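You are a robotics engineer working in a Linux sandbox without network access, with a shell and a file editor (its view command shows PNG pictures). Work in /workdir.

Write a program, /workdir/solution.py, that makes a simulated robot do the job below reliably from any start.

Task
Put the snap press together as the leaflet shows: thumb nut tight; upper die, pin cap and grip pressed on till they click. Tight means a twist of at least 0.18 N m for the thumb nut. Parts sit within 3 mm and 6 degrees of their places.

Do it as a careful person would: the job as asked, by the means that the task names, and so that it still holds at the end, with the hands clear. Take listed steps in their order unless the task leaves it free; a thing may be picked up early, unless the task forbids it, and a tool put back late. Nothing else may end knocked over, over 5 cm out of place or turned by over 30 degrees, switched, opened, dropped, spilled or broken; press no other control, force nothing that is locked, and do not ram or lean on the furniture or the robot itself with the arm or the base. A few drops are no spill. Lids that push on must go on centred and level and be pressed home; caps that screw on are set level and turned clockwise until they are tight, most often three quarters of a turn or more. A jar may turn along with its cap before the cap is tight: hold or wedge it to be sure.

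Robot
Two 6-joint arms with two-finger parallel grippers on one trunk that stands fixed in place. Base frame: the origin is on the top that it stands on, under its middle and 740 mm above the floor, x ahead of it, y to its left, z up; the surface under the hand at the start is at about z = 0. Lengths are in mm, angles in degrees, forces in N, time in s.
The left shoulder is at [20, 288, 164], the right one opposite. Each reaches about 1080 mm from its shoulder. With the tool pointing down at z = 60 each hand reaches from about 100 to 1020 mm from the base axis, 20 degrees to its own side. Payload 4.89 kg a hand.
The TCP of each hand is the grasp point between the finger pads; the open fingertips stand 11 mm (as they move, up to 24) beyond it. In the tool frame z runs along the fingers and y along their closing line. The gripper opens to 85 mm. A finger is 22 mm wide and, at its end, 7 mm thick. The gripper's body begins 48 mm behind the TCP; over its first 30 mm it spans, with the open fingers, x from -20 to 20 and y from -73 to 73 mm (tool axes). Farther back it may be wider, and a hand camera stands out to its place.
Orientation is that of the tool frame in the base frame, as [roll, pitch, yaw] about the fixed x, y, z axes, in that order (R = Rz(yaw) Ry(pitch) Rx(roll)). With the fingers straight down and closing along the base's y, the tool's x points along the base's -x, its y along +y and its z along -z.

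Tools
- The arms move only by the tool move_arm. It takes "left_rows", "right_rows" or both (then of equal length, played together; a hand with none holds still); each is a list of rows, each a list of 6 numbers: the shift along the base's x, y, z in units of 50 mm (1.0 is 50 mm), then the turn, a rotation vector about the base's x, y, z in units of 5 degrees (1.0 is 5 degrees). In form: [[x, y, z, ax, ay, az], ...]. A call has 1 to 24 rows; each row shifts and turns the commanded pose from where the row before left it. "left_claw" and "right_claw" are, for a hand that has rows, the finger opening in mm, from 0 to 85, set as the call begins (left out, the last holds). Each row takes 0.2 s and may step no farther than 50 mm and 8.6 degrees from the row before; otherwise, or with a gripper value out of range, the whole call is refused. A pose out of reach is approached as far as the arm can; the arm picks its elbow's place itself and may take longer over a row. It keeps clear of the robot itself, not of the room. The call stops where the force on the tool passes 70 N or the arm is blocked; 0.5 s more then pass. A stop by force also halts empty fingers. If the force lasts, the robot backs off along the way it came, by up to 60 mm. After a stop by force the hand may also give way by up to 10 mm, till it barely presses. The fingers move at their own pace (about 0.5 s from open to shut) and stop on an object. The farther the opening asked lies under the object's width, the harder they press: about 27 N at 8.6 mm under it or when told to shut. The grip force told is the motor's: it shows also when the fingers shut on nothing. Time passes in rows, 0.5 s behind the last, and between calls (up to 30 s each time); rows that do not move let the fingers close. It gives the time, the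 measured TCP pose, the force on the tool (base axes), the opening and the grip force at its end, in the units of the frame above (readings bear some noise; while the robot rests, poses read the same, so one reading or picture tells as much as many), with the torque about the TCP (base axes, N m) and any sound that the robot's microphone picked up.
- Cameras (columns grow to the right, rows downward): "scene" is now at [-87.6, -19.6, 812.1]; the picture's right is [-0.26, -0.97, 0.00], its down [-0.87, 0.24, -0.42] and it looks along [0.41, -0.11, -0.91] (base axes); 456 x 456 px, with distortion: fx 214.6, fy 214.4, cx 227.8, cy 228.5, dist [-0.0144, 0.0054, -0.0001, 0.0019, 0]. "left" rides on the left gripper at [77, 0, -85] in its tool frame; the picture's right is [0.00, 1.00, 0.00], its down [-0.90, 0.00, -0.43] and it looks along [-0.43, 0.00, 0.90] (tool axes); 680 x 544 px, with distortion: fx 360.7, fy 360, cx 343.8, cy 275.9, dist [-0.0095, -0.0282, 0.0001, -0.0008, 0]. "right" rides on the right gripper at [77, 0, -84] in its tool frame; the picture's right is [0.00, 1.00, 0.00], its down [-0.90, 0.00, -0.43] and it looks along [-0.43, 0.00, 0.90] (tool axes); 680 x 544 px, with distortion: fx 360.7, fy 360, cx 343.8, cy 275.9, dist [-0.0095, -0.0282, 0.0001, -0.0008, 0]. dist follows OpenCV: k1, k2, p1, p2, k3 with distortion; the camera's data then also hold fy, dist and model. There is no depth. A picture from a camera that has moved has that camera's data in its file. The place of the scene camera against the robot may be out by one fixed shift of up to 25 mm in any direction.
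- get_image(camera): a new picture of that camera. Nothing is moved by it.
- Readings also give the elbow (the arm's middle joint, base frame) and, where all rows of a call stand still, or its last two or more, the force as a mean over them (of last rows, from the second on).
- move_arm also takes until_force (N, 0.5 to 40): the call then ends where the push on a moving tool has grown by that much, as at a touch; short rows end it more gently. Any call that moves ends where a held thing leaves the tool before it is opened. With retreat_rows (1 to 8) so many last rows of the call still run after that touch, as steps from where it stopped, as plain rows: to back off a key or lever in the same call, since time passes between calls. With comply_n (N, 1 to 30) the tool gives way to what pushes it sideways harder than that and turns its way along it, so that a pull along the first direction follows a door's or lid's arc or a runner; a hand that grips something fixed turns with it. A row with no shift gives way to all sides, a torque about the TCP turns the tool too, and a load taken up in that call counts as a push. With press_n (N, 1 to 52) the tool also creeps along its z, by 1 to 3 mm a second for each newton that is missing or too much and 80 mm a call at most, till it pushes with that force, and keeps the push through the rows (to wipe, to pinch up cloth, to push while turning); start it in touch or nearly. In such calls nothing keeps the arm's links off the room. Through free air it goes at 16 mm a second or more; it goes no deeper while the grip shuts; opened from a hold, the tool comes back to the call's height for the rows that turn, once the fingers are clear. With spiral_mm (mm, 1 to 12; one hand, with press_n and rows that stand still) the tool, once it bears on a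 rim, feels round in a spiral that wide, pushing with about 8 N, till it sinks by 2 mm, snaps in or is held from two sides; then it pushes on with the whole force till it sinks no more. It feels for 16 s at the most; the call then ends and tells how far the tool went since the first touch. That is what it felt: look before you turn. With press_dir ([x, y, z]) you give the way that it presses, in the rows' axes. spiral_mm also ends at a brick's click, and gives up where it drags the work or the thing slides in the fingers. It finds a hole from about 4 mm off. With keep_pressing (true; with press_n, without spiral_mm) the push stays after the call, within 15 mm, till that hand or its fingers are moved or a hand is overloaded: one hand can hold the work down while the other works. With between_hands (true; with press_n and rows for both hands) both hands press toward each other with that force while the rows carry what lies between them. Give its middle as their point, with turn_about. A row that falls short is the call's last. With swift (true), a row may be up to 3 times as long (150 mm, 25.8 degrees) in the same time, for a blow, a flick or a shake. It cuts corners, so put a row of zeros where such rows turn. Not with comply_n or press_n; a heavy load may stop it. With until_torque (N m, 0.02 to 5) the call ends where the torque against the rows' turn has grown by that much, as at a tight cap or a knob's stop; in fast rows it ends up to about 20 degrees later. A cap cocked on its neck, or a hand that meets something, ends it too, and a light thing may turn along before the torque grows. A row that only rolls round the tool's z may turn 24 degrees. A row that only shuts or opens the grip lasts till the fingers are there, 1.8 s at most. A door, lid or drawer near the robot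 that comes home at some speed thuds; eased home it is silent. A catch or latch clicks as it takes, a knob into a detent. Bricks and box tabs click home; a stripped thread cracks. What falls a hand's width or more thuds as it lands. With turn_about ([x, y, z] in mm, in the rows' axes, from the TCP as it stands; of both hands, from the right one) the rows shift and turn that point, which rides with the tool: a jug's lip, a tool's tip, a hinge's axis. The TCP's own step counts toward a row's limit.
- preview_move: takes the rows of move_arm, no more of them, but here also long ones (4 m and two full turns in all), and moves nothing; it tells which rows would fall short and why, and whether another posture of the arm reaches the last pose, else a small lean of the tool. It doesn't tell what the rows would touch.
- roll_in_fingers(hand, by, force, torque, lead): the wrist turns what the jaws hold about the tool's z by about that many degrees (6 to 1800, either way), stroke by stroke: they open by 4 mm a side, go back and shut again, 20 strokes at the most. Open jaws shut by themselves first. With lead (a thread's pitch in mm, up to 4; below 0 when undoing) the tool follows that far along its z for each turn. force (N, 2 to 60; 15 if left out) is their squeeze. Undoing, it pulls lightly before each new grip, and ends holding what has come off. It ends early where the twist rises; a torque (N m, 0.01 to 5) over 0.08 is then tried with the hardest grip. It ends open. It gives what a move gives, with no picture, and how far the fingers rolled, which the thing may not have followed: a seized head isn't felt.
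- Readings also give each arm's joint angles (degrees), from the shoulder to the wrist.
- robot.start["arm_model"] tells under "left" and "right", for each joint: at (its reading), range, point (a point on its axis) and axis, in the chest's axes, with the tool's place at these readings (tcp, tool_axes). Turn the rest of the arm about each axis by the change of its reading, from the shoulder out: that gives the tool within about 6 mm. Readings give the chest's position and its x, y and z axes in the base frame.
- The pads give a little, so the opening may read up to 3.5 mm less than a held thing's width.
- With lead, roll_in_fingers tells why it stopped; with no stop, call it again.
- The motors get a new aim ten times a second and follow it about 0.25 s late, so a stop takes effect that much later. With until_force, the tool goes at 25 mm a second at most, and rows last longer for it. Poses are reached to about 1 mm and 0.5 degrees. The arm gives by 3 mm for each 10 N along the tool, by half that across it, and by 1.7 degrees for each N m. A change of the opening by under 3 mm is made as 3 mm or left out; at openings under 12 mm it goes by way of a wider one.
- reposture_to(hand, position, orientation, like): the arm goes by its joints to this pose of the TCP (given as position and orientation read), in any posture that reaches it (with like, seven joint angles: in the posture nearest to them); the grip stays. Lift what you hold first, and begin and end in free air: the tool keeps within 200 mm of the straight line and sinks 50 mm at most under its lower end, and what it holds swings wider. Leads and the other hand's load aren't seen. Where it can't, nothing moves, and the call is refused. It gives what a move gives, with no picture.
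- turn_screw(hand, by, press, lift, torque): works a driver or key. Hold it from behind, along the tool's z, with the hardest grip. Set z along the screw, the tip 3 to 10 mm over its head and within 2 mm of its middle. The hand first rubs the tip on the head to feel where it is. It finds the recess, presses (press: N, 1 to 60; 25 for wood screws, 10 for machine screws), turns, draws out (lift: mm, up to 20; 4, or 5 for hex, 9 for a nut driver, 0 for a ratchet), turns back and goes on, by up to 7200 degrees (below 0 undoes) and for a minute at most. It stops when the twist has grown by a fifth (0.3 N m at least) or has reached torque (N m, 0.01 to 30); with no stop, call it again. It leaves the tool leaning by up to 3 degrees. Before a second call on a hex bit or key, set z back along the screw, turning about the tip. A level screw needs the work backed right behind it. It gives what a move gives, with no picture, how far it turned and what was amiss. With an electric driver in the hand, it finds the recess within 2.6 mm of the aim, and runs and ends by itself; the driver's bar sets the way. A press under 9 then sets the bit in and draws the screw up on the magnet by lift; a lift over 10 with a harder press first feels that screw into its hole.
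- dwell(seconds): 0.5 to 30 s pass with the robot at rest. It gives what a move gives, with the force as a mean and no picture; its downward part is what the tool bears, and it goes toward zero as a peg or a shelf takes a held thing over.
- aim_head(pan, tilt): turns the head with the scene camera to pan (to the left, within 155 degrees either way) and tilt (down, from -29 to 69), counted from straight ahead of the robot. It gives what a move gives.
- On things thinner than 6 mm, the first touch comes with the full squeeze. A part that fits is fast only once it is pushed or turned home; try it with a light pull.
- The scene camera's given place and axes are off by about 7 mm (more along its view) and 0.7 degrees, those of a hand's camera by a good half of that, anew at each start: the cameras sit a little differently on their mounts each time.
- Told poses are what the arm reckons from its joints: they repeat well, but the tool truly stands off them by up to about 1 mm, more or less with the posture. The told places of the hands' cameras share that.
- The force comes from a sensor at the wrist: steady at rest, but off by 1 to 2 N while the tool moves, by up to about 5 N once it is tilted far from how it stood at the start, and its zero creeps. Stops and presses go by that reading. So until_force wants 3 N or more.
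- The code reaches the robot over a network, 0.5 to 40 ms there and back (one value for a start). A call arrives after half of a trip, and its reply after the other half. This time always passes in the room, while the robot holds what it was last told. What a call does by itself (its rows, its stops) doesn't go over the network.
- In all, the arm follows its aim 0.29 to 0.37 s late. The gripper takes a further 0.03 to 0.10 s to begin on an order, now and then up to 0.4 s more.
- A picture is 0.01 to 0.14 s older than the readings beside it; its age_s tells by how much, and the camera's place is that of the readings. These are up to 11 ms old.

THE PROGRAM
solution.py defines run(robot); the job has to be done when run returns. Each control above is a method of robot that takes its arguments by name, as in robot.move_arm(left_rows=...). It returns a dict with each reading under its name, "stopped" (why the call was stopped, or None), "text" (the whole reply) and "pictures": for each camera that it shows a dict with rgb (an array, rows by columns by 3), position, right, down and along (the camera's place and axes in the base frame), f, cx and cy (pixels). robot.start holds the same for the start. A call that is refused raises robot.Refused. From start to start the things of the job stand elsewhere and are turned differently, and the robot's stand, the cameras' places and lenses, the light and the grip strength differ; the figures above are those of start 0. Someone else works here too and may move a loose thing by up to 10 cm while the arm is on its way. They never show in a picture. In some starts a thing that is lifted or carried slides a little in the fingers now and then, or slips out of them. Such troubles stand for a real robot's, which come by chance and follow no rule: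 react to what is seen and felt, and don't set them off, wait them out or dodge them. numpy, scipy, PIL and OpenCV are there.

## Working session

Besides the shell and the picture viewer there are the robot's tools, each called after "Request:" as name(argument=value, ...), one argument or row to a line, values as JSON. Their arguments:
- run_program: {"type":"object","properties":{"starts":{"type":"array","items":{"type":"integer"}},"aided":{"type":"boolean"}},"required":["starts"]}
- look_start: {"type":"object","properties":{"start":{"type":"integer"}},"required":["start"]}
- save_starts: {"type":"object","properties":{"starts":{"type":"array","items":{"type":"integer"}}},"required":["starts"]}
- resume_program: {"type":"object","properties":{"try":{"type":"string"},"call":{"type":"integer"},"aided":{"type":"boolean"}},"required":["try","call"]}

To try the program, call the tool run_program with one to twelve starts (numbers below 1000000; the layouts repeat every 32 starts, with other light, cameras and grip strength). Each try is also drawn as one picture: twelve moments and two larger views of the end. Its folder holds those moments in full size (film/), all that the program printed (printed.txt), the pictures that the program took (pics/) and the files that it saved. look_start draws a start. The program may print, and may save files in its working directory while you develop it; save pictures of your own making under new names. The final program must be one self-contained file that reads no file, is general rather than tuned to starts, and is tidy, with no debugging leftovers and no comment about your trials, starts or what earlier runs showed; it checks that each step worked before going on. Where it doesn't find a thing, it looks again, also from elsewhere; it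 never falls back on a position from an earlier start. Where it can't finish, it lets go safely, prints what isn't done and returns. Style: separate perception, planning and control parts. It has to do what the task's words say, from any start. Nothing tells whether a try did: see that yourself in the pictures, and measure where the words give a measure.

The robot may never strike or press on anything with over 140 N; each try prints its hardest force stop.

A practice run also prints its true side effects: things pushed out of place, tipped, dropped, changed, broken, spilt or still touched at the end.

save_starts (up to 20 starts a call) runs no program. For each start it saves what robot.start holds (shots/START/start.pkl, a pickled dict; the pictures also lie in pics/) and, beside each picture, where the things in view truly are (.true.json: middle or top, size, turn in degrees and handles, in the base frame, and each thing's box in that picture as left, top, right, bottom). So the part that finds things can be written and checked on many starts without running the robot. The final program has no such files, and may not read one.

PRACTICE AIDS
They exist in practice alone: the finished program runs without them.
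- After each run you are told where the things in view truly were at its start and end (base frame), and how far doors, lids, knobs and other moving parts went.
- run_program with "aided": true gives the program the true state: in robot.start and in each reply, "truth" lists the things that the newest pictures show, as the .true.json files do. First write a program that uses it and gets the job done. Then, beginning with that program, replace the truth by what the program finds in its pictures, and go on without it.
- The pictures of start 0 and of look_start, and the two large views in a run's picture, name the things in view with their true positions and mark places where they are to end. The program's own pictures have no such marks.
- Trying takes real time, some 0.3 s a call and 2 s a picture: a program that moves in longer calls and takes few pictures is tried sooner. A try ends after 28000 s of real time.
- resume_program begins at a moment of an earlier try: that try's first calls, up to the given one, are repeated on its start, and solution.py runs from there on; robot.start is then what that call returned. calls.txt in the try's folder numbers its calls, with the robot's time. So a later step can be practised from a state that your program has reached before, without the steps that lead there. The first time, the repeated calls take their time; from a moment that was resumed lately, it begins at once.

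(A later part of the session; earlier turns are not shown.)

```bash
cd /workdir; cat src/c_perception.py
```

```text
# =============================================================================
# Perception
# =============================================================================

def ramp(values, zero, one):
    return np.clip((values - zero) / (one - zero), 0, 1)


def disc(width):
    return cv2.getStructuringElement(cv2.MORPH_ELLIPSE, (width, width))


def likeness_of(colour, red, blue, image):
    """How much each pixel looks like a colour, from its log(R / G) and log(B / G)."""
    if colour == "green":
        return ramp(red, -0.05, -0.2) * ramp(blue, 0.0, -0.1)
    if colour == "red":
        return ramp(red + blue, 0.3, 0.42)
    if colour == "brown":
        return ramp(red + blue / 2, 0.03, 0.08) * ramp(red + blue, 0.26, 0.18)
    if colour == "bench":
        return ramp(red + blue / 2, 0.08, 0.04) * ramp(red - blue, 0.14, 0.26) * ramp(red + blue, -0.4, -0.28)
    if colour == "brass":
        brass = ramp(red + blue, -0.25, -0.45) * ramp(red, -0.1, 0.0)
        glare = ramp(image[..., 1], 0.8, 0.92) * cv2.dilate(brass, disc(17))
        return np.maximum(brass, glare)
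    grey = ramp(red - blue, 0.32, 0.14) * ramp(red, -0.2, -0.1)
    if colour == "paper":
        bright = ramp(image[..., 1] / np.percentile(image[..., 1], 90), 0.66, 0.76).astype(np.float32)
        return cv2.morphologyEx(grey * bright, cv2.MORPH_CLOSE, np.ones((41, 41)))
    if colour == "wire":
        shade = np.log(image[..., 1] + 0.05)
        streaks = cv2.blur(np.abs(shade - cv2.medianBlur(shade, 5)), (5, 5))
        streaks = ramp(cv2.morphologyEx(streaks, cv2.MORPH_CLOSE, disc(5)), 0.012, 0.03)
        return np.maximum(streaks, grey * 0.5) * cv2.dilate(ramp(red - blue, 0.4, 0.25), disc(5))
    return grey


BENCH = (120, 620), (-680, 680)
FLOOR = Box((-400, 1000), (-1000, 1000), (-100, -3)).solid
BENCH_TINT = np.array([0.13, -0.27])


class Thing:
    """A rigid thing of the scene at the pose where it is believed to be."""

    def __init__(self, name, model, pose):
        self.name, self.model, self.pose = name, model, pose

    @property
    def solids(self):
        return self.model.solids.moved(self.pose)

    @property
    def centre(self):
        return carry(self.pose, self.model.centre)

    @property
    def middle(self):
        """Its own axes, set at its centre."""
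        return self.pose @ shift(*self.model.centre)

    @property
    def balls(self):
        return placed(self.pose, self.model.balls)

    @property
    def is_level(self):
        """Whether its z stands upright or lies flat."""
        return not 0.01 < abs(self.pose[2, 2]) < 0.99995

    def is_near(self, pose, distance, angle):
        axes = (2,) if self.model.is_round else (0, 2)
        return (np.linalg.norm(self.centre - self.at(pose).centre) < distance
                and all(angle_between(self.pose[:3, axis], pose[:3, axis]) < angle for axis in axes))

    def at(self, pose):
        return Thing(self.name, self.model, pose)

    def about_centre(self, move):
        return self.at(self.middle @ move @ shift(*-self.model.centre))


class Camera:
    """What is learnt about a camera: how it sits against its told pose, and its colour cast."""

    def __init__(self):
        self.pose, self.cast = SAME, None

    def balance(self, tints):
        """Takes the cast from the bench, which fills most of the camera's first picture."""
        if self.cast is None:
            offsets = tints.reshape(-1, 2)[::7] - BENCH_TINT
            counts, *bins = np.histogram2d(*offsets.T, bins=25, range=[(-0.125, 0.125)] * 2)
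            peak = np.unravel_index(cv2.GaussianBlur(counts, (0, 0), 1.5).argmax(), counts.shape)
            self.cast = np.array([edges[k] + 0.005 for edges, k in zip(bins, peak)], np.float32)
        return tints - self.cast


def paint(hulls, corner, size):
    """The mask of these convex patches in a window of a picture."""
    mask = np.zeros(size[::-1], np.uint8)
    for pixels in hulls:
        cv2.fillConvexPoly(mask, cv2.convexHull(np.round((pixels - corner) * 8).astype(np.int32)), 1, shift=3)
    return mask


class Lens:
    """Where a camera stands and how it projects; hands are the grippers as they stood."""

    def __init__(self, picture, frame, hands):
        self.frame, self.hands = frame, hands
        self.hand_solids = Solids.union([hand.solids for hand in hands]).grown(1.5)
        self.focal = np.array([picture["f"], picture.get("fy", picture["f"])])
        self.middle = np.array([picture["cx"], picture["cy"]])
        self.distortion = picture.get("dist", np.zeros(5))
        self.size = np.array(picture["rgb"].shape[1::-1])

    @property
    def eye(self):
        return self.frame[:3, 3]

    def project(self, points):
        local = carry(inverse(self.frame), points)
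        flat = local[..., :2] / np.maximum(local[..., 2:], 1)
        square = np.minimum((flat ** 2).sum(-1, keepdims=True), 2)
        k1, k2, p1, p2, k3 = self.distortion
        skew = np.array([p2, p1])
        scale = 1 + square * (k1 + square * (k2 + square * k3)) + 2 * (flat @ skew)[..., None]
        return np.clip((flat * scale + square * skew) * self.focal + self.middle, -9000, 9000)

    def frames(self, pixels, border=4):
        return ((pixels > border) & (pixels < self.size - 1 - border)).all(-1)

    def hulls(self, pose, pieces):
        """The convex pieces of a thing at this pose that lie ahead of the camera, as pixels."""
        pieces = (carry(pose, corners) for corners in pieces)
        return [self.project(piece) for piece in pieces if ((piece - self.eye) @ self.frame[:3, 2]).min() > 3]

    def silhouette(self, things, trim=True):
        return paint([hull for thing in things
                      for hull in self.hulls(thing.pose, thing.model.all_hulls if trim else thing.model.hulls)],
                     (0, 0), self.size)

    def outline(self, thing, others):
        """Points, pixels and pixel normals of the edges of a thing that can be seen."""
        edges = thing.model.outline(carry(inverse(thing.pose), self.eye))
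        points = carry(thing.pose, edges[:, :3])
        pixels = self.project(points)
        blockers = (others.grown(-1) + self.hand_solids).in_line(thing.centre, self.eye, thing.model.radius)
        seen = self.frames(pixels) & ~blockers.hide(points, self.eye)
        points, pixels = points[seen], pixels[seen]
        tangents = unit(self.project(points + 0.2 * edges[seen, 3:] @ thing.pose[:3, :3].T) - pixels)
        return points, pixels, tangents[:, ::-1] * (-1, 1)


def sample(image, pixels):
    pixels = pixels.astype(np.float32)
    return cv2.remap(image, pixels[..., 0], pixels[..., 1], cv2.INTER_CUBIC if image.ndim == 3 else cv2.INTER_LINEAR,
                     borderMode=cv2.BORDER_REPLICATE)


class View(Lens):
    """A picture; pose is the small error with which the arm held the camera for it."""

    def __init__(self, picture, camera, hands, pads):
        self.pads = pads
        self.told = shift(*picture["position"])
        self.told[:3, :3] = Rotation.from_matrix(
            np.column_stack([picture[axis] for axis in ("right", "down", "along")])).as_matrix()
        self.camera, self.pose = camera, SAME
        super().__init__(picture, None, hands)
        self.refresh()
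        self.image = cv2.GaussianBlur(picture["rgb"].astype(np.float32) / 255, (0, 0), 0.7)
        logs = np.log(cv2.GaussianBlur(self.image, (0, 0), 0.7) + 0.025)
        self.tints = camera.balance(logs[..., ::2] - logs[..., 1:2])
        self._likeness = {}

    def covered(self):
        """The pixels that the robot's hands take up."""
        return self.silhouette(self.hands)

    def refresh(self):
        self.frame = self.told @ self.camera.pose @ self.pose

    def likeness(self, colour):
        if colour not in self._likeness:
            self._likeness[colour] = likeness_of(colour, self.tints[..., 0], self.tints[..., 1], self.image)
        return self._likeness[colour]

    def cross_sections(self, thing, pixels, normals, steps):
        """Along each normal: how strong an edge there is, and how the thing's colour ends there."""
        tangents = normals[:, ::-1] * (-1, 1)
        lines = pixels[:, None] + normals[:, None] * steps[:, None]
        shades = sum(sample(self.image, lines + aside * tangents[:, None]) for aside in (-1.2, 0, 1.2)) / 3
        slopes = np.linalg.norm(np.gradient(shades, steps, axis=1), axis=2)
        slopes /= np.sqrt(shades.mean((1, 2)) + 0.02)[:, None]
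        flanks = pixels[:, None] + normals[:, None] * np.array([[-2.0], [2.0]])
        inside = sample(self.silhouette([thing], trim=False), flanks)
        outward = inside[:, :1].astype(float) - inside[:, 1:]
        width = round(4 / (steps[1] - steps[0]))
        kernel = np.r_[np.ones(width), 0, -np.ones(width)][None] / width
        fall = cv2.filter2D(sample(self.likeness(thing.model.colour), lines), -1, kernel,
                            borderType=cv2.BORDER_REPLICATE)
        return slopes, fall * outward

    def match(self, thing, pixels, normals, reach):
        """How far along each normal the edge really lies, and how much to trust that."""
        steps = np.arange(-reach - 4, reach + 4.1, 0.5)
        slopes, fall = self.cross_sections(thing, pixels, normals, steps)
        peaks = (slopes >= np.roll(slopes, 1, 1)) & (slopes > np.roll(slopes, -1, 1)) & (np.abs(steps) <= reach)
        quality = peaks * slopes / (slopes + 0.08) * np.maximum(0.5 + fall, 0.1)
        best = np.clip((quality * np.exp(-(steps / reach) ** 2)).argmax(1), 1, len(steps) - 2)
        rows = np.arange(len(best))
        before, top, after = (slopes[rows, best + k] for k in (-1, 0, 1))
        fine = np.clip((before - after) / np.minimum(2 * (before - 2 * top + after), -1e-9), -0.5, 0.5)
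        return steps[best] + 0.5 * fine, quality[rows, best] * (top > 0.025)


SLACK = (0.5, 0.5, 0.5, 0.08, 0.08, 0.08)
BETWEEN_ARMS = (1, 1, 1, 0.12, 0.12, 0.12)
ON_BENCH = (10, 10, 0, 0, 0, 10)
IN_FINGERS = (2, 0.25, 2, 0.5, 2, 0.5)
ASKEW_IN_FINGERS = (2, 0.4, 2, 1, 3, 1)
LOOSE_IN_FINGERS = (3, 0.5, 3, 4, 4, 4)


def solids_of(things):
    return Solids.union([thing.solids for thing in things])


def sightings(thing, views, known):
    """What a fit of a thing rests on: each view, with the solids that may hide the thing in it."""
    others = solids_of(other for other in known if other.name != thing.name)
    return [(view, thing, others) for view in views]


def fit(seen, freedoms, reaches=(6, 4, 3, 2, 2), focus=None):
    """Adjusts poses so that the edges of the things seen fall on the edges in the pictures.

    A freedom is (owner, spreads) or (owner, spreads, frame): the owner's pose may
    shift along and turn about the frame's axes by about so much.  Owners are
    things, cameras or views.  If a focus is given, the edges near that point count most.
    """
    owners = [freedom[0] for freedom in freedoms]
    frames = [freedom[2] if len(freedom) > 2 else freedom[0].middle if isinstance(freedom[0], Thing) else None
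              for freedom in freedoms]
    firsts = [owner.pose for owner in owners]
    firmness = 1 / np.maximum(np.concatenate([freedom[1] for freedom in freedoms]), 1e-4) ** 2
    change = np.zeros(6 * len(owners))
    for reach in reaches:
        equations = []
        for view, thing, others in seen:
            points, pixels, normals = view.outline(thing, others)
            if len(points) < 4:
                continue
            local = carry(inverse(view.frame), points)
            sideways = normals * view.focal / local[:, 2:]
            pull = np.column_stack([sideways, -(sideways * local[:, :2]).sum(1) / local[:, 2]]) @ view.frame[:3, :3].T
            rates = np.zeros((len(points), len(change)))
            for k, owner in enumerate(owners):
                if owner in (thing, view, view.camera):
                    frame, sign = (frames[k], 1) if owner is thing else (view.frame, -1)
                    origin = carry(frame, change[6 * k:6 * k + 3] * (owner is thing))
                    twist = np.radians(np.cross(points - origin, pull))
                    rates[:, 6 * k:6 * k + 6] = sign * np.hstack([pull @ frame[:3, :3], twist @ frame[:3, :3]])
            offsets, trust = view.match(thing, pixels, normals, reach)
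            if focus is not None:
                trust = trust * 2 / (1 + ((points - focus) ** 2).sum(1) / 45 ** 2)
            equations.append((rates, offsets, trust))
        if not equations:
            return
        rates, offsets, trust = (np.concatenate(part) for part in zip(*equations))
        step = np.zeros_like(change)
        for width in (reach, reach / 2, reach / 3, reach / 3):
            weights = trust / (1 + ((offsets - rates @ step) / width) ** 2) ** 2 / max(1, reach / 3) ** 2
            step = np.linalg.solve(rates.T @ (rates * weights[:, None]) + np.diag(firmness),
                                   rates.T @ (weights * offsets) - firmness * change)
        change += step
        for owner, frame, first, amounts in zip(owners, frames, firsts, change.reshape(-1, 6)):
            move = shift(*amounts[:3]) @ turn(*amounts[3:])
            owner.pose = first @ move if frame is None else frame @ move @ inverse(frame) @ first
        for view, _, _ in seen:
            view.refresh()


def edge_grades(seen):
    """From 0 to 1, how well the pictures bear out each piece of edge of the things seen."""
    grades = []
    for view, thing, others in seen:
        _, pixels, normals = view.outline(thing, others)
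        if len(pixels) >= 4:
            steps = np.arange(-5, 5.1, 0.5)
            slopes, _ = view.cross_sections(thing, pixels, normals, steps)
            close = slopes[:, np.abs(steps) <= 0.6].max(1)
            beside = np.median(slopes[:, np.abs(steps) > 1.6], axis=1)
            grades += list(np.clip((close - beside) / (close + 0.04), 0, 1))
    return grades


def sharpness(seen):
    grades = edge_grades(seen)
    return sum(grades) / (len(grades) + 5)


def calibrate(press, views, known):
    """Learns the pose of the press and how the cameras sit, from the press and the finger pads."""
    seen = sightings(press, views, known)
    cameras = list(dict.fromkeys(view.camera for view in views))
    freedoms = [(press, (5, 5, 0, 0, 0, 3))] + [(camera, (3, 3, 7, 0.4, 0.4, 0.4)) for camera in cameras]
    fit(seen, freedoms, (16, 12, 8, 6, 4, 3))
    fingers = [copy.copy(view) for view in views]
    for view in fingers:
        view.hand_solids = Solids()
    fit(seen + [(view, view.pads, Solids()) for view in fingers],
        freedoms + [(view, SLACK) for view in views], (6, 4, 3, 2, 2, 2))
    return min(sharpness([sighting]) for sighting in seen)


def follow_up(thing, views, known):
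    """Corrects the pose of a thing that lies still by the last of these views; tells whether it may be there."""
    if len(edge_grades(sightings(thing, views[-1:], known))) < 12:
        return True
    lean = 0.2 if thing.is_level and abs(thing.pose[2, 2]) > 0.5 else 2
    spreads = (2, 2, 1, lean, lean, 0 if thing.model.is_round else 2)
    for reaches, slack in (((6, 4, 3, 2, 2), SLACK), ((14, 10, 6, 4, 3, 2), BETWEEN_ARMS)):
        fit(sightings(thing, views, known), [(thing, spreads)] + [(view, slack) for view in views[:-1]], reaches)
        grade = sharpness(sightings(thing, views[-1:], known))
        if grade > 0.4:
            break
    return grade > 0.25


def slid(thing, pinch, views, known):
    """The pose of a held thing, which may have slid and turned between the pads, about their pinch.

    A pose is graded by all the edges that speak for it, so that it gains nothing by being hidden.
    """
    count = len(edge_grades(sightings(thing, views, known))) + 5
    others = solids_of(other for other in known if other is not thing)

    def tried(x, z, angle, spreads):
        guess = thing.at(pinch @ shift(x, 0, z) @ turn(0, angle, 0) @ inverse(pinch) @ thing.pose)
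        seen = sightings(guess, views, known)
        fit(seen, [(guess, spreads, pinch)], (8, 6, 4, 3, 2))
        grades = np.array(edge_grades(seen))
        sunk = -others.grown(-2).clearance(guess.balls, 0)
        return 0.25 + (grades - 0.25).sum() / max(count, len(grades)) - 0.03 * sunk, guess.pose

    grade, pose = tried(0, 0, 0, IN_FINGERS)
    for doubtful, gain, slips in (
            (0.55, 0.05, itertools.product((-6, 0, 6), (-6, 0, 6), (-16, -8, 0, 8, 16), [ASKEW_IN_FINGERS])),
            (0.38, 0.12, itertools.product((-8, 0, 8), (-8, 0, 8), range(-48, 49, 12), [LOOSE_IN_FINGERS]))):
        if grade < doubtful:
            (best, found), = by_score(itertools.starmap(tried, slips), 1)
            if best > max(grade, 0.3) + gain:
                grade, pose = best, found
    return pose


class Patches:
    """The patches of one colour in a view that no known thing accounts for."""

    def __init__(self, view, colour, known):
        taken = view.silhouette([thing for thing in known if (thing.model.colour == "brown") == (colour == "brown")])
        self.view = view
        self.open = 1 - cv2.dilate(taken | view.covered, disc(5)).astype(np.float32)
        self.map = cv2.morphologyEx(view.likeness(colour), cv2.MORPH_CLOSE, disc(3)) * self.open

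    def shows(self, points):
        pixels = self.view.project(points)
        return self.view.frames(pixels) & (sample(self.view.covered, pixels) == 0)

    def blobs(self, points, girth):
        """How much the points lie in the middle of a patch about so thick."""
        widths = girth * self.view.focal[0] / np.linalg.norm(points - self.view.eye, axis=-1)
        sizes = np.round(np.log(widths) / 0.3)
        pixels, shown, scores = self.view.project(points), self.shows(points), np.zeros(widths.shape)
        for size in np.unique(sizes[shown]):
            inner, outer = (cv2.blur(self.map, (round(math.exp(0.3 * size) * times) | 1,) * 2) for times in (0.8, 2.2))
            scores += (shown & (sizes == size)) * sample(inner - outer, pixels)
        return scores

    def overlap(self, thing, apron):
        """The areas that a thing's silhouette and the patches there, or on an apron round it, share and cover."""
        hulls = self.view.hulls(thing.pose, thing.model.hulls)
        pixels = np.vstack(hulls or [np.full((1, 2), -99)])
        border = int(np.clip(max(0.15 * np.ptp(pixels, axis=0).min(),
                                 apron * self.view.focal[0] / np.linalg.norm(thing.centre - self.view.eye)), 6, 60))
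        low = np.clip(pixels.min(0) - border - 2, 0, self.view.size).astype(int)
        high = np.clip(pixels.max(0) + border + 2, 0, self.view.size).astype(int)
        if (high <= low).any():
            return 0, 0
        window = np.s_[low[1]:high[1], low[0]:high[0]]
        mask = paint(hulls, low, high - low)
        rim = cv2.dilate(mask, np.ones((2 * border + 1,) * 2, np.uint8)) - mask
        shown = self.map[window]
        due = np.where(paint(self.view.hulls(thing.pose, thing.model.mirrors), low, high - low),
                       np.maximum(shown, 0.2), 0.2 + 0.8 * self.open[window])
        return (shown * mask).sum(), (due * mask + shown * rim).sum()


def overlap(thing, patches, apron=0.0):
    common, either = np.sum([patch.overlap(thing, apron) for patch in patches], axis=0)
    return common / (either + 1)


def climb(thing, patches, spreads):
    """Shifts and turns a thing, as far as its spreads let it, to where it overlaps best."""
    best = overlap(thing, patches)
    moves = [move for move, free in zip(np.diag([thing.model.radius / 12 + 1.5] * 3 + [9] * 3), spreads) if free]
    for scale, move, sign in itertools.product((1, 0.4), moves * 2, (1, -1)):
        step = shift(*sign * scale * move[:3]) @ turn(*sign * scale * move[3:])
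        for _ in range(8):
            moved = thing.about_centre(step)
            score = overlap(moved, patches)
            if score <= best:
                break
            thing, best = moved, score
    return best, thing


def spots(patches, girth, region, count):
    """Places in a region (three spans) where the views agree on a patch about so thick."""
    step = max(3.0, girth / 8)
    grid = np.stack(np.meshgrid(spread(*region[0], step), spread(*region[1], step), spread(*region[2], 2 * step)), -1)
    grid = grid.reshape(len(grid), -1, 3)
    seen = sum((patch.shows(grid) for patch in patches), np.zeros(grid.shape[:2]))
    scores = sum(patch.blobs(grid, girth) for patch in patches) / (seen + 1.0) * (seen >= min(2, len(patches)))
    scores, grid, found = scores[scores > 0.04], grid[scores > 0.04], []
    while len(found) < count and len(scores):
        found.append(grid[scores.argmax()])
        apart = np.linalg.norm((grid - found[-1])[:, :2], axis=1) > girth * 0.45
        scores, grid = scores[apart], grid[apart]
    return found


APRON = 25.0


def likely_turns(model, upright_only):
    if upright_only:
        return [turn(0, 0, yaw) for yaw in (range(-30, 31, 10) if model is LEAFLET else range(0, 360, 15))]
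    if model.is_round:
        return [turn(0, 0, yaw) @ turn(0, tilt, 0) for tilt, step in
                ((0, 360), (25, 60), (50, 30), (75, 22), (90, 22), (105, 22), (130, 45), (180, 360))
                for yaw in range(0, 360, step)]
    return [turn(0, 0, yaw) @ turn(*lean) for yaw in range(0, 180, 10)
            for lean in ((0, 0, 0), (30, 0, 0), (-30, 0, 0), (90, 0, 0), (0, 90, 0))]


def by_score(entries, count):
    return sorted(entries, key=lambda entry: -entry[0])[:count]


def varied(entries, count, crowd):
    """The best of some entries (score, thing, ...), with no more than a crowd of them at one place."""
    kept = []
    for entry in by_score(entries, len(entries)):
        apart = [np.linalg.norm(entry[1].centre - other[1].centre) for other in kept]
        if sum(distance < 20 + entry[1].model.radius / 3 for distance in apart) < crowd:
            kept.append(entry)
    return kept[:count]


def look_alikes(thing, patches):
    """Other poses in which a thing would show much the same silhouette, as (overlap, thing)."""
    model = thing.model
    if model.is_round:
        axes = UP, UP + 0.02, thing.pose[:3, 2] * (1, 1, 0) + 1e-6
        turns = [pointing(axis) @ twin for axis in axes for twin in model.twins]
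        others = [thing.at(shift(*thing.centre) @ turned @ shift(*-model.centre)) for turned in turns]
    else:
        others = [thing.about_centre(twin @ turn(*roll * model.length_axis))
                  for twin in model.twins for roll in range(-80, 81, 20)]
        others = [other for _, other in by_score(((overlap(other, patches), other) for other in others), 14)]
    return [climb(other, patches, (1, 1, 1)) for other in others]


def search(thing, views, known, region, upright_only=False, tried=()):
    """Looks for a thing in a region; gives (merit, thing) for the best poses, the best first.

    Poses to be tried besides may be given.  A merit runs from 0 to 1.
    """
    model, known = thing.model, [other for other in known if other.name != thing.name]
    spreads = ON_BENCH if upright_only else (10, 10, 10, 20, 20, 0 if model.is_round else 20)
    patches = [Patches(view, model.colour, known) for view in views]
    blockers = solids_of(known).grown(-3)

    def witnesses(point):
        clear = [patch for patch in patches if patch.shows(point[None, None]).all()
                 and (upright_only or not blockers.hide(point[None] + 5 * UP, patch.view.eye).all())]
        return sorted(clear, key=lambda patch: np.linalg.norm(patch.view.eye - point))[:4] or patches

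    def rated(guess, near):
        seen = sightings(guess, [patch.view for patch in near], known)
        stands = model.is_round and guess.is_level and abs(guess.pose[2, 2]) > 0.5
        fit(seen, [(guess, (10, 10, 10, 0, 0, 0) if stands else spreads)], (8, 5, 4, 3, 2))
        stayed = any(guess.is_near(pose, 7, 10) for pose in tried)
        sunk = 0 if upright_only or stayed else -(blockers + FLOOR).clearance(guess.balls, 0)
        askew = 0.25 < abs(guess.pose[2, 2]) < 0.98
        merit = (overlap(guess, near, APRON * (model.colour == "grey")) + 2 * sharpness(seen)) / 3
        return merit - 0.02 * sunk - 0.03 * askew + 0.02 * stands + 0.04 * stayed, guess

    rough, wide = [], np.ptp(region[0]) > 99 and not upright_only
    for spot in spots(patches, model.girth, region, 16 if wide else 8):
        near = witnesses(spot)
        guesses = (thing.at(shift(*spot) @ turned @ shift(*-model.centre))
                   for turned in likely_turns(model, upright_only))
        rough += by_score(((overlap(guess, near), guess, near) for guess in guesses), 3 if wide else 6)
    climbed = varied([(*climb(guess, near, spreads), near) for _, guess, near in by_score(rough, 30 if wide else 14)],
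                     9, 2 if wide else 8)
    starts = [(guess, near) for _, guess, near in climbed]
    starts += [(thing.at(pose), witnesses(thing.at(pose).centre)) for pose in tried]
    results = [rated(guess.about_centre(twin), near) for guess, near in starts for twin in model.twins]
    for _, guess in [] if upright_only else varied(results, 3 if wide else 1, 1):
        near = witnesses(guess.centre)
        results += [rated(other, near) for _, other in look_alikes(guess, near)]
    return by_score(results, len(results))


def candidates(results, count):
    """The things at the most promising places that a search has given."""
    return [thing for merit, thing in varied(results, count, 1) if merit > 0.25]


def heaps(views, known):
    """Columns around what else lies on the bench: the places where no view shows the bare top."""
    cell = 12.0
    grid = np.stack(np.meshgrid(np.arange(*BENCH[0], cell), np.arange(*BENCH[1], cell), np.arange(6, 90, cell)), -1)
    strange, plain = 0, 0
    for view in views:
        pixels = view.project(grid.reshape(len(grid), -1, 3))
        tall = view.silhouette([thing for thing in known if thing.centre[2] > 80]) | view.covered
        shown = view.frames(pixels) & (sample(cv2.dilate(tall, disc(15)), pixels) == 0)
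        usual = np.maximum(view.likeness("bench"), cv2.dilate(view.silhouette(known), disc(7)))
        usual = sample(usual, pixels) > 0.5
        strange, plain = strange + (shown & ~usual), plain + (shown & usual)
    filled = ((strange >= 2) & (plain <= strange / 4)).reshape(grid.shape[:3])
    ground = cv2.morphologyEx(filled[..., 0].astype(np.uint8), cv2.MORPH_OPEN, np.ones((3, 3), np.uint8))
    heights = ground * np.cumprod(filled, axis=2).sum(2) * cell
    return Solids.union([Solids.one(shift(*grid[i, j, 0, :2], 0), (cell / 2, cell / 2, heights[i, j]), False)
                         for i, j in np.argwhere(heights)])
```

```bash
cd /workdir; cat src/f_workshop.py
```

```text
# =============================================================================
# The job
# =============================================================================

FOUND, SURE = 0.42, 0.55
PRESS_SHARPNESS = 0.3
LEAFLET_ZONE = Box((455, 800), (-700, 400), (0, 290)).solid
UNSEEN = LEAFLET_ZONE + Box((120, 460), (-700, 700), (0, 110)).solid


class Workshop:
    """What is known of the bench, and the two hands that look at it and move over it."""

    def __init__(self, robot):
        readings = dict(robot.start)
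        self.hands = {side: Hand(robot, side, readings) for side in SIDES}
        self.things = {}
        self.mounted = []
        self.misses = collections.Counter()
        self.clutter = UNSEEN

    @property
    def known(self):
        for hand in self.hands.values():
            if hand.load:
                hand.load.pose = hand.pose @ hand.held
        return list(self.things.values())

    @property
    def press(self):
        return self.things["press"]

    @property
    def boards(self):
        return [self.things[name] for name in ("small board", "lever board") if name in self.things]

    @property
    def loose(self):
        return [thing for thing in self.known if thing.name in PARTS and thing.name not in self.mounted]

    @property
    def bench_ends(self):
        return BENCH_ENDS.solids.moved(shift(0, self.press.pose[1, 3], 0)) if "press" in self.things else Solids()

    def move_press(self, pose):
        """Notes a new pose of the press, and with it of all that is mounted on it."""
        move = pose @ inverse(self.press.pose)
        for name in ["press", "press board", *self.mounted]:
            self.things[name].pose = move @ self.things[name].pose

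    def next_part(self):
        return next((name for name in PARTS if name not in self.mounted), None)

    def other(self, hand):
        return next(other for other in self.hands.values() if other is not hand)

    def nearest_hand(self, point):
        return self.hands["left" if point[1] > self.press.pose[1, 3] else "right"]

    def obstacles(self, *without):
        things = solids_of(thing for thing in self.known if thing not in without)
        return ROOM.solids + self.bench_ends + self.clutter + things

    def lasting_obstacles(self, hand, *without):
        """What is in a hand's way even when the other one has made room."""
        other = self.other(hand)
        return self.obstacles(*without) + arm_solids(other.side, self.parking(other), FULL_OPENING)

    def stopovers(self, thing):
        return stopovers(thing, self.press, self.boards, self.obstacles(thing))

    def space(self, hand, opening=None):
        other = self.other(hand)
        obstacles = self.obstacles(hand.load) + arm_solids(other.side, other.pose, other.opening)
        load = placed(hand.held, hand.load.model.balls) if hand.load else Shape.balls
        return Space(hand.side, obstacles, hand.opening if opening is None else opening, load=load)

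    # --- Moving

    def withdraw(self, hand):
        """Takes a hand straight out into free air; where it meets something, it goes back and tries another way."""
        start = hand.pose
        out = self.space(hand).way_out(start)
        if out is start:
            return
        for goal in (out, shift(0, 0, 20) @ start @ shift(0, 0, -30), start @ shift(0, 0, -30), shift(0, 0, 30) @ start):
            if goal is not None:
                hand.aim = hand.pose
                if not hand.feel(goal):
                    return
                hand.line(start, 5)
        raise Trouble(f"the {hand.side} hand is caught")

    def parking(self, hand):
        """The tool pose at which a hand is out of the other one's way."""
        return shift(500, self.press.pose[1, 3] + 430 * SIDES[hand.side], 400) @ leaning(180, 0)

    def crosses(self, hand, goal, opening):
        """Takes a hand through free air, its fingers no wider apart than need be; tells whether there was a way."""
        if opening < hand.opening - 1 and self.space(hand, opening).hand_gap(hand.pose) > AMPLE_GAP:
            hand.rest(1, opening)
        if not any(map(hand.follow, self.space(hand).routes(hand.pose, goal))):
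            return False
        if abs(opening - hand.opening) > 1 and not hand.load:
            hand.rest(1, opening)
        return True

    def goes(self, hand, goal, claw=None):
        """Takes a hand to a pose, or to the free air straight before it; tells whether there was a way."""
        other, opening = self.other(hand), hand.opening if claw is None else claw
        beside = Space(hand.side, arm_solids(other.side, other.pose, other.opening), opening)
        end, joints = self.space(hand, opening).way_out(goal), arm_joints(hand.side, goal, LIMP)
        if end is None or joints is None or beside.gap(joints) < 4:
            return False
        self.withdraw(hand)
        return self.crosses(hand, end, opening)

    def park(self, hand):
        """Takes a hand out of the way; if the other one bars it, that one goes first."""
        if not self.goes(hand, self.parking(hand)):
            self.goes(self.other(hand), self.parking(self.other(hand)))
            self.travel(hand, self.parking(hand), give_way=False)

    def travel(self, hand, goal, claw=None, give_way=True):
        """Takes a hand to a pose, or to the free air straight before it; the other hand may have to give way."""
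        if self.goes(hand, goal, claw):
            return
        if not give_way:
            raise Trouble(f"the {hand.side} arm finds no free way")
        self.park(self.other(hand))
        self.travel(hand, goal, claw, give_way=False)

    # --- Looking

    def look(self, hand):
        picture = hand.picture()
        grippers = [Thing(each.side, hand_model(round(each.opening), each is not hand), each.pose)
                    for each in self.hands.values()]
        return View(picture, hand.camera, grippers, Thing("pads", pad_model(hand.opening), hand.pose))

    def look_from(self, hand, choices, keep_off=Solids()):
        """A view from the first of these tool poses that the hand can get to, in a list."""
        space = Space(hand.side, self.space(hand).obstacles + keep_off, FULL_OPENING)
        for pose in itertools.islice(filter(space.admits, choices), 4):
            if self.crosses(hand, pose, FULL_OPENING):
                return [self.look(hand)]
        return []

    def look_towards(self, hand, target, distance, heading, tilt):
        """A view of a place from about this distance and direction, in a list."""
        self.withdraw(hand)
        changes = sorted(itertools.product((0, 40), (0, -15, 15, -30, 30), (0, -10, 10)), key=np.linalg.norm)
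        return self.look_from(hand, (viewpoint(target, *np.add((distance, heading, tilt), change))
                                     for change in changes))

    def look_at(self, hand, thing, eyes=(), distances=(170, 230), tilts=(40, 25), keep_off=Solids()):
        """The view of a thing that adds most to those from these places, in a list."""
        self.withdraw(hand)
        other = self.other(hand)
        blockers = (solids_of(each for each in self.known if each.name != thing.name).grown(-1) + self.clutter
                    + arm_solids(other.side, other.pose, other.opening))
        return self.look_from(hand, viewpoints(hand.side, hand.pose, thing, blockers, eyes, distances, tilts), keep_off)

    def sweep(self, hand):
        """Views of the hand's half of the bench."""
        side = SIDES[hand.side]
        target = self.press.pose[:3, 3] + (0, 280 * side, 10)
        self.park(self.other(hand))
        return self.look_towards(hand, target, 330, 0, 30) + self.look_towards(hand, target, 330, 90 * side, 25)

    def circle(self, hand):
        """Views of the press from three sides."""
        target = self.press.pose[:3, 3] + 100 * UP
        return [view for distance, heading, tilt in ((270, 20, 20), (250, 80, 50), (250, 140, 35))
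                for view in self.look_towards(hand, target, distance, -heading * SIDES[hand.side], tilt)]

    def add(self, name, model, views, region, upright_only=False, merit=FOUND):
        """Searches views for a thing, and keeps it if it is found."""
        tried = self.homes(name) + [thing.pose for thing in self.known if thing.name == name]
        results = search(Thing(name, model, SAME), views, self.known, region, upright_only, tried)
        if results and results[0][0] > merit:
            self.things[name] = results[0][1]
        return name in self.things

    def find_press(self):
        views = []
        for ahead, aside, tilt in ((330, 240, 0), (300, 170, 15), (380, 280, 0)):
            for side, hand in self.hands.items():
                views += self.look_towards(hand, (ahead, aside * SIDES[side], 0), 440, 0, tilt)
            if self.add("press", PRESS, views, ((200, 480), (-300, 300), (PRESS.centre[2],) * 2), True):
                self.things["press board"] = Thing("press board", PRESS_BOARD, self.press.pose)
                return views
        raise Trouble("the press is not to be seen")

    def survey(self):
        """Finds the press, learns how the cameras sit, and takes stock of the bench."""
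        self.things, self.clutter = {}, UNSEEN
        for hand in self.hands.values():
            hand.aim = hand.pose
            hand.line(shift(0, 0, 350 - hand.pose[2, 3]) @ hand.pose, 40)
        views, close = self.find_press(), []
        for hand in self.hands.values():
            views += self.sweep(hand)
            close += self.circle(hand)
        calibrate(self.press, close, self.known)
        self.things["press board"].pose = self.press.pose
        for view in views:
            view.refresh()
        self.take_stock(views + close)

    def look_round(self):
        """Looks anew at the press and the bench."""
        views, close = [], []
        for hand in self.hands.values():
            views += self.sweep(hand)
            close += self.circle(hand)
        self.track_press(close, self.hands["right"])
        self.take_stock(views + close)

    def take_stock(self, views):
        """Finds the leaflet, the boards, the loose parts and what else is in the way."""
        middle = self.press.pose[1, 3]
        at_home = [name for name in NESTED
                   if name not in self.mounted and (name not in self.things or self.is_at_home(self.things[name]))]
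        for name, model, ahead in (("leaflet", LEAFLET, (450, 650)), ("small board", SMALL_BOARD, (220, 460)),
                                   ("lever board", LEVER_BOARD, (220, 460))):
            self.add(name, model, views, (ahead, (middle - 420, middle + 420), (model.centre[2],) * 2), True, 0.55)
        self.things.update({name: Thing(name, MODELS[name], home) for name in at_home for home in self.homes(name)})
        for name in sorted(PARTS, key=lambda name: (MODELS[name].colour == "wire", -MODELS[name].radius)):
            if name not in self.mounted and not (name in at_home and name in self.things):
                self.add(name, MODELS[name], views, ((150, 490), (middle - 500, middle + 450), (8, 44)))
        self.clutter = heaps(views, self.known)
        if "leaflet" not in self.things:
            self.clutter += LEAFLET_ZONE

    def track_press(self, views, hand):
        """Corrects the pose of the press as the arm of the first view reckons; if it is gone, this hand seeks it."""
        press = self.press.at(shift(*self.press.pose[:2, 3], 0) @ turn(0, 0, rotation_vector(self.press.pose)[2]))
        seen = sightings(press, views, self.known)
        fit(seen, [(press, (3, 3, 0.7, 0.1, 0.1, 1.5))] + [(view, BETWEEN_ARMS) for view in views[1:]],
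            (10, 6, 4, 3, 2))
        if sharpness(seen) > PRESS_SHARPNESS:
            self.move_press(press.pose)
            return
        x, y, z = press.centre
        views = [view for heading in (0, -60 * SIDES[hand.side])
                 for view in self.look_towards(hand, (x, y, z), 400, heading, 25)]
        others = [thing for thing in self.known if thing.name not in ("press board", *self.mounted)]
        for merit, found in search(press, views, others, ((x - 130, x + 130), (y - 130, y + 130), (z, z)), True)[:1]:
            if merit > FOUND:
                self.move_press(found.pose)
        raise Trouble("the press has been moved")

    def check_press(self):
        """Has a free hand make sure, from well away, that the press is where it is thought to be."""
        for hand in self.hands.values():
            if not hand.load and (views := self.look_at(hand, self.press, distances=(300, 360), tilts=(35, 20))):
                self.track_press(views, hand)
                return

    def guesses(self, name, views):
        """Yields places to look for a part at: where it was, round about in these views, then anywhere."""
        thing, middle = Thing(name, MODELS[name], SAME), self.press.pose[1, 3]
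        if name in self.things:
            thing = self.things.pop(name)
            yield thing
            x, y, _ = thing.centre
            around = (x - 130, x + 130), (y - 130, y + 130), (8, 44)
            yield from candidates(search(thing, views, self.known, around), 1)
        first = self.nearest_hand(thing.centre)
        views = []
        for hand in (first, self.other(first)):
            views += self.sweep(hand) + self.circle(hand)
            everywhere = (0, 720), (middle - 640, middle + 640), (8, 44)
            certain = [other for other in self.known if other not in self.loose or self.is_at_home(other)]
            yield from candidates(search(thing, views, certain, everywhere, tried=self.homes(name)), 3)

    def homes(self, name):
        """The pose of a part on its board, in a list, if it has a place there."""
        board, home = HOMES.get(name, (None, None))
        return [self.things[board].pose @ home] if board in self.things else []

    def is_at_home(self, thing):
        return any(thing.is_near(home, 7, 10) for home in self.homes(thing.name))

    def rivals(self, thing):
        """The other loose parts that are believed to be where this one is."""
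        return [other for other in self.loose if np.linalg.norm(other.centre - thing.centre) < 12]

    def least_merit(self, thing):
        """Grey parts have many look-alikes, so they have to show better, till they have been missed a few times."""
        doubtful = thing.model.colour == "grey" and not self.is_at_home(thing)
        return FOUND + doubtful * 0.03 * max(3 - self.misses[thing.name], 0)

    def finds(self, name):
        """Yields (merit, thing, views) for what looks like a part from close by; stops when one is sure."""
        seen = []
        for guess in self.guesses(name, seen):
            for again in (False, True):
                views = self.close_ups(guess)
                seen += views
                if len(views) < 2:
                    break
                region = [(middle - reach, middle + reach) for middle, reach in zip(guess.centre, (20, 20, 12))]
                known = [other for other in self.known if other not in self.rivals(guess)]
                merit, guess = search(guess, views, known, region, tried=[guess.pose, *self.homes(name)])[0]
                if merit < 0.3:
                    break
                if merit > self.least_merit(guess):
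                    yield merit, guess, views
                    if merit > SURE or self.is_at_home(guess) or (again and guess.model.is_round):
                        return

    def locate(self, name):
        """Finds a loose part afresh; gives the views that show it."""
        last = {name: self.things[name]} if name in self.things else {}
        for _, thing, views in by_score(self.finds(name), 1):
            for rival in self.rivals(thing):
                del self.things[rival.name]
            self.things[name] = thing
            self.clutter = self.clutter.without(thing.balls, 15)
            return views
        self.things.update(last)
        self.misses[name] += 1
        raise Trouble(f"the {name} is not to be found")

    def close_ups(self, guess):
        """Two views of where a part is thought to be; they also correct the pose of the board that it is on."""
        self.things[guess.name], views = guess, []
        first = self.nearest_hand(guess.centre)
        for hand in (first, first, self.other(first), self.other(first)):
            if len(views) < 2:
                views += self.look_at(hand, guess, [view.eye for view in views],
                                      (170, 230) if guess.model.radius < 50 else (210, 260))
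        for board in self.boards:
            if np.linalg.norm(board.centre - guess.centre) < board.model.radius + 30:
                fit(sightings(board, views, self.known), [(board, (1, 1, 0, 0, 0, 0.5))])
        del self.things[guess.name]
        return views
```

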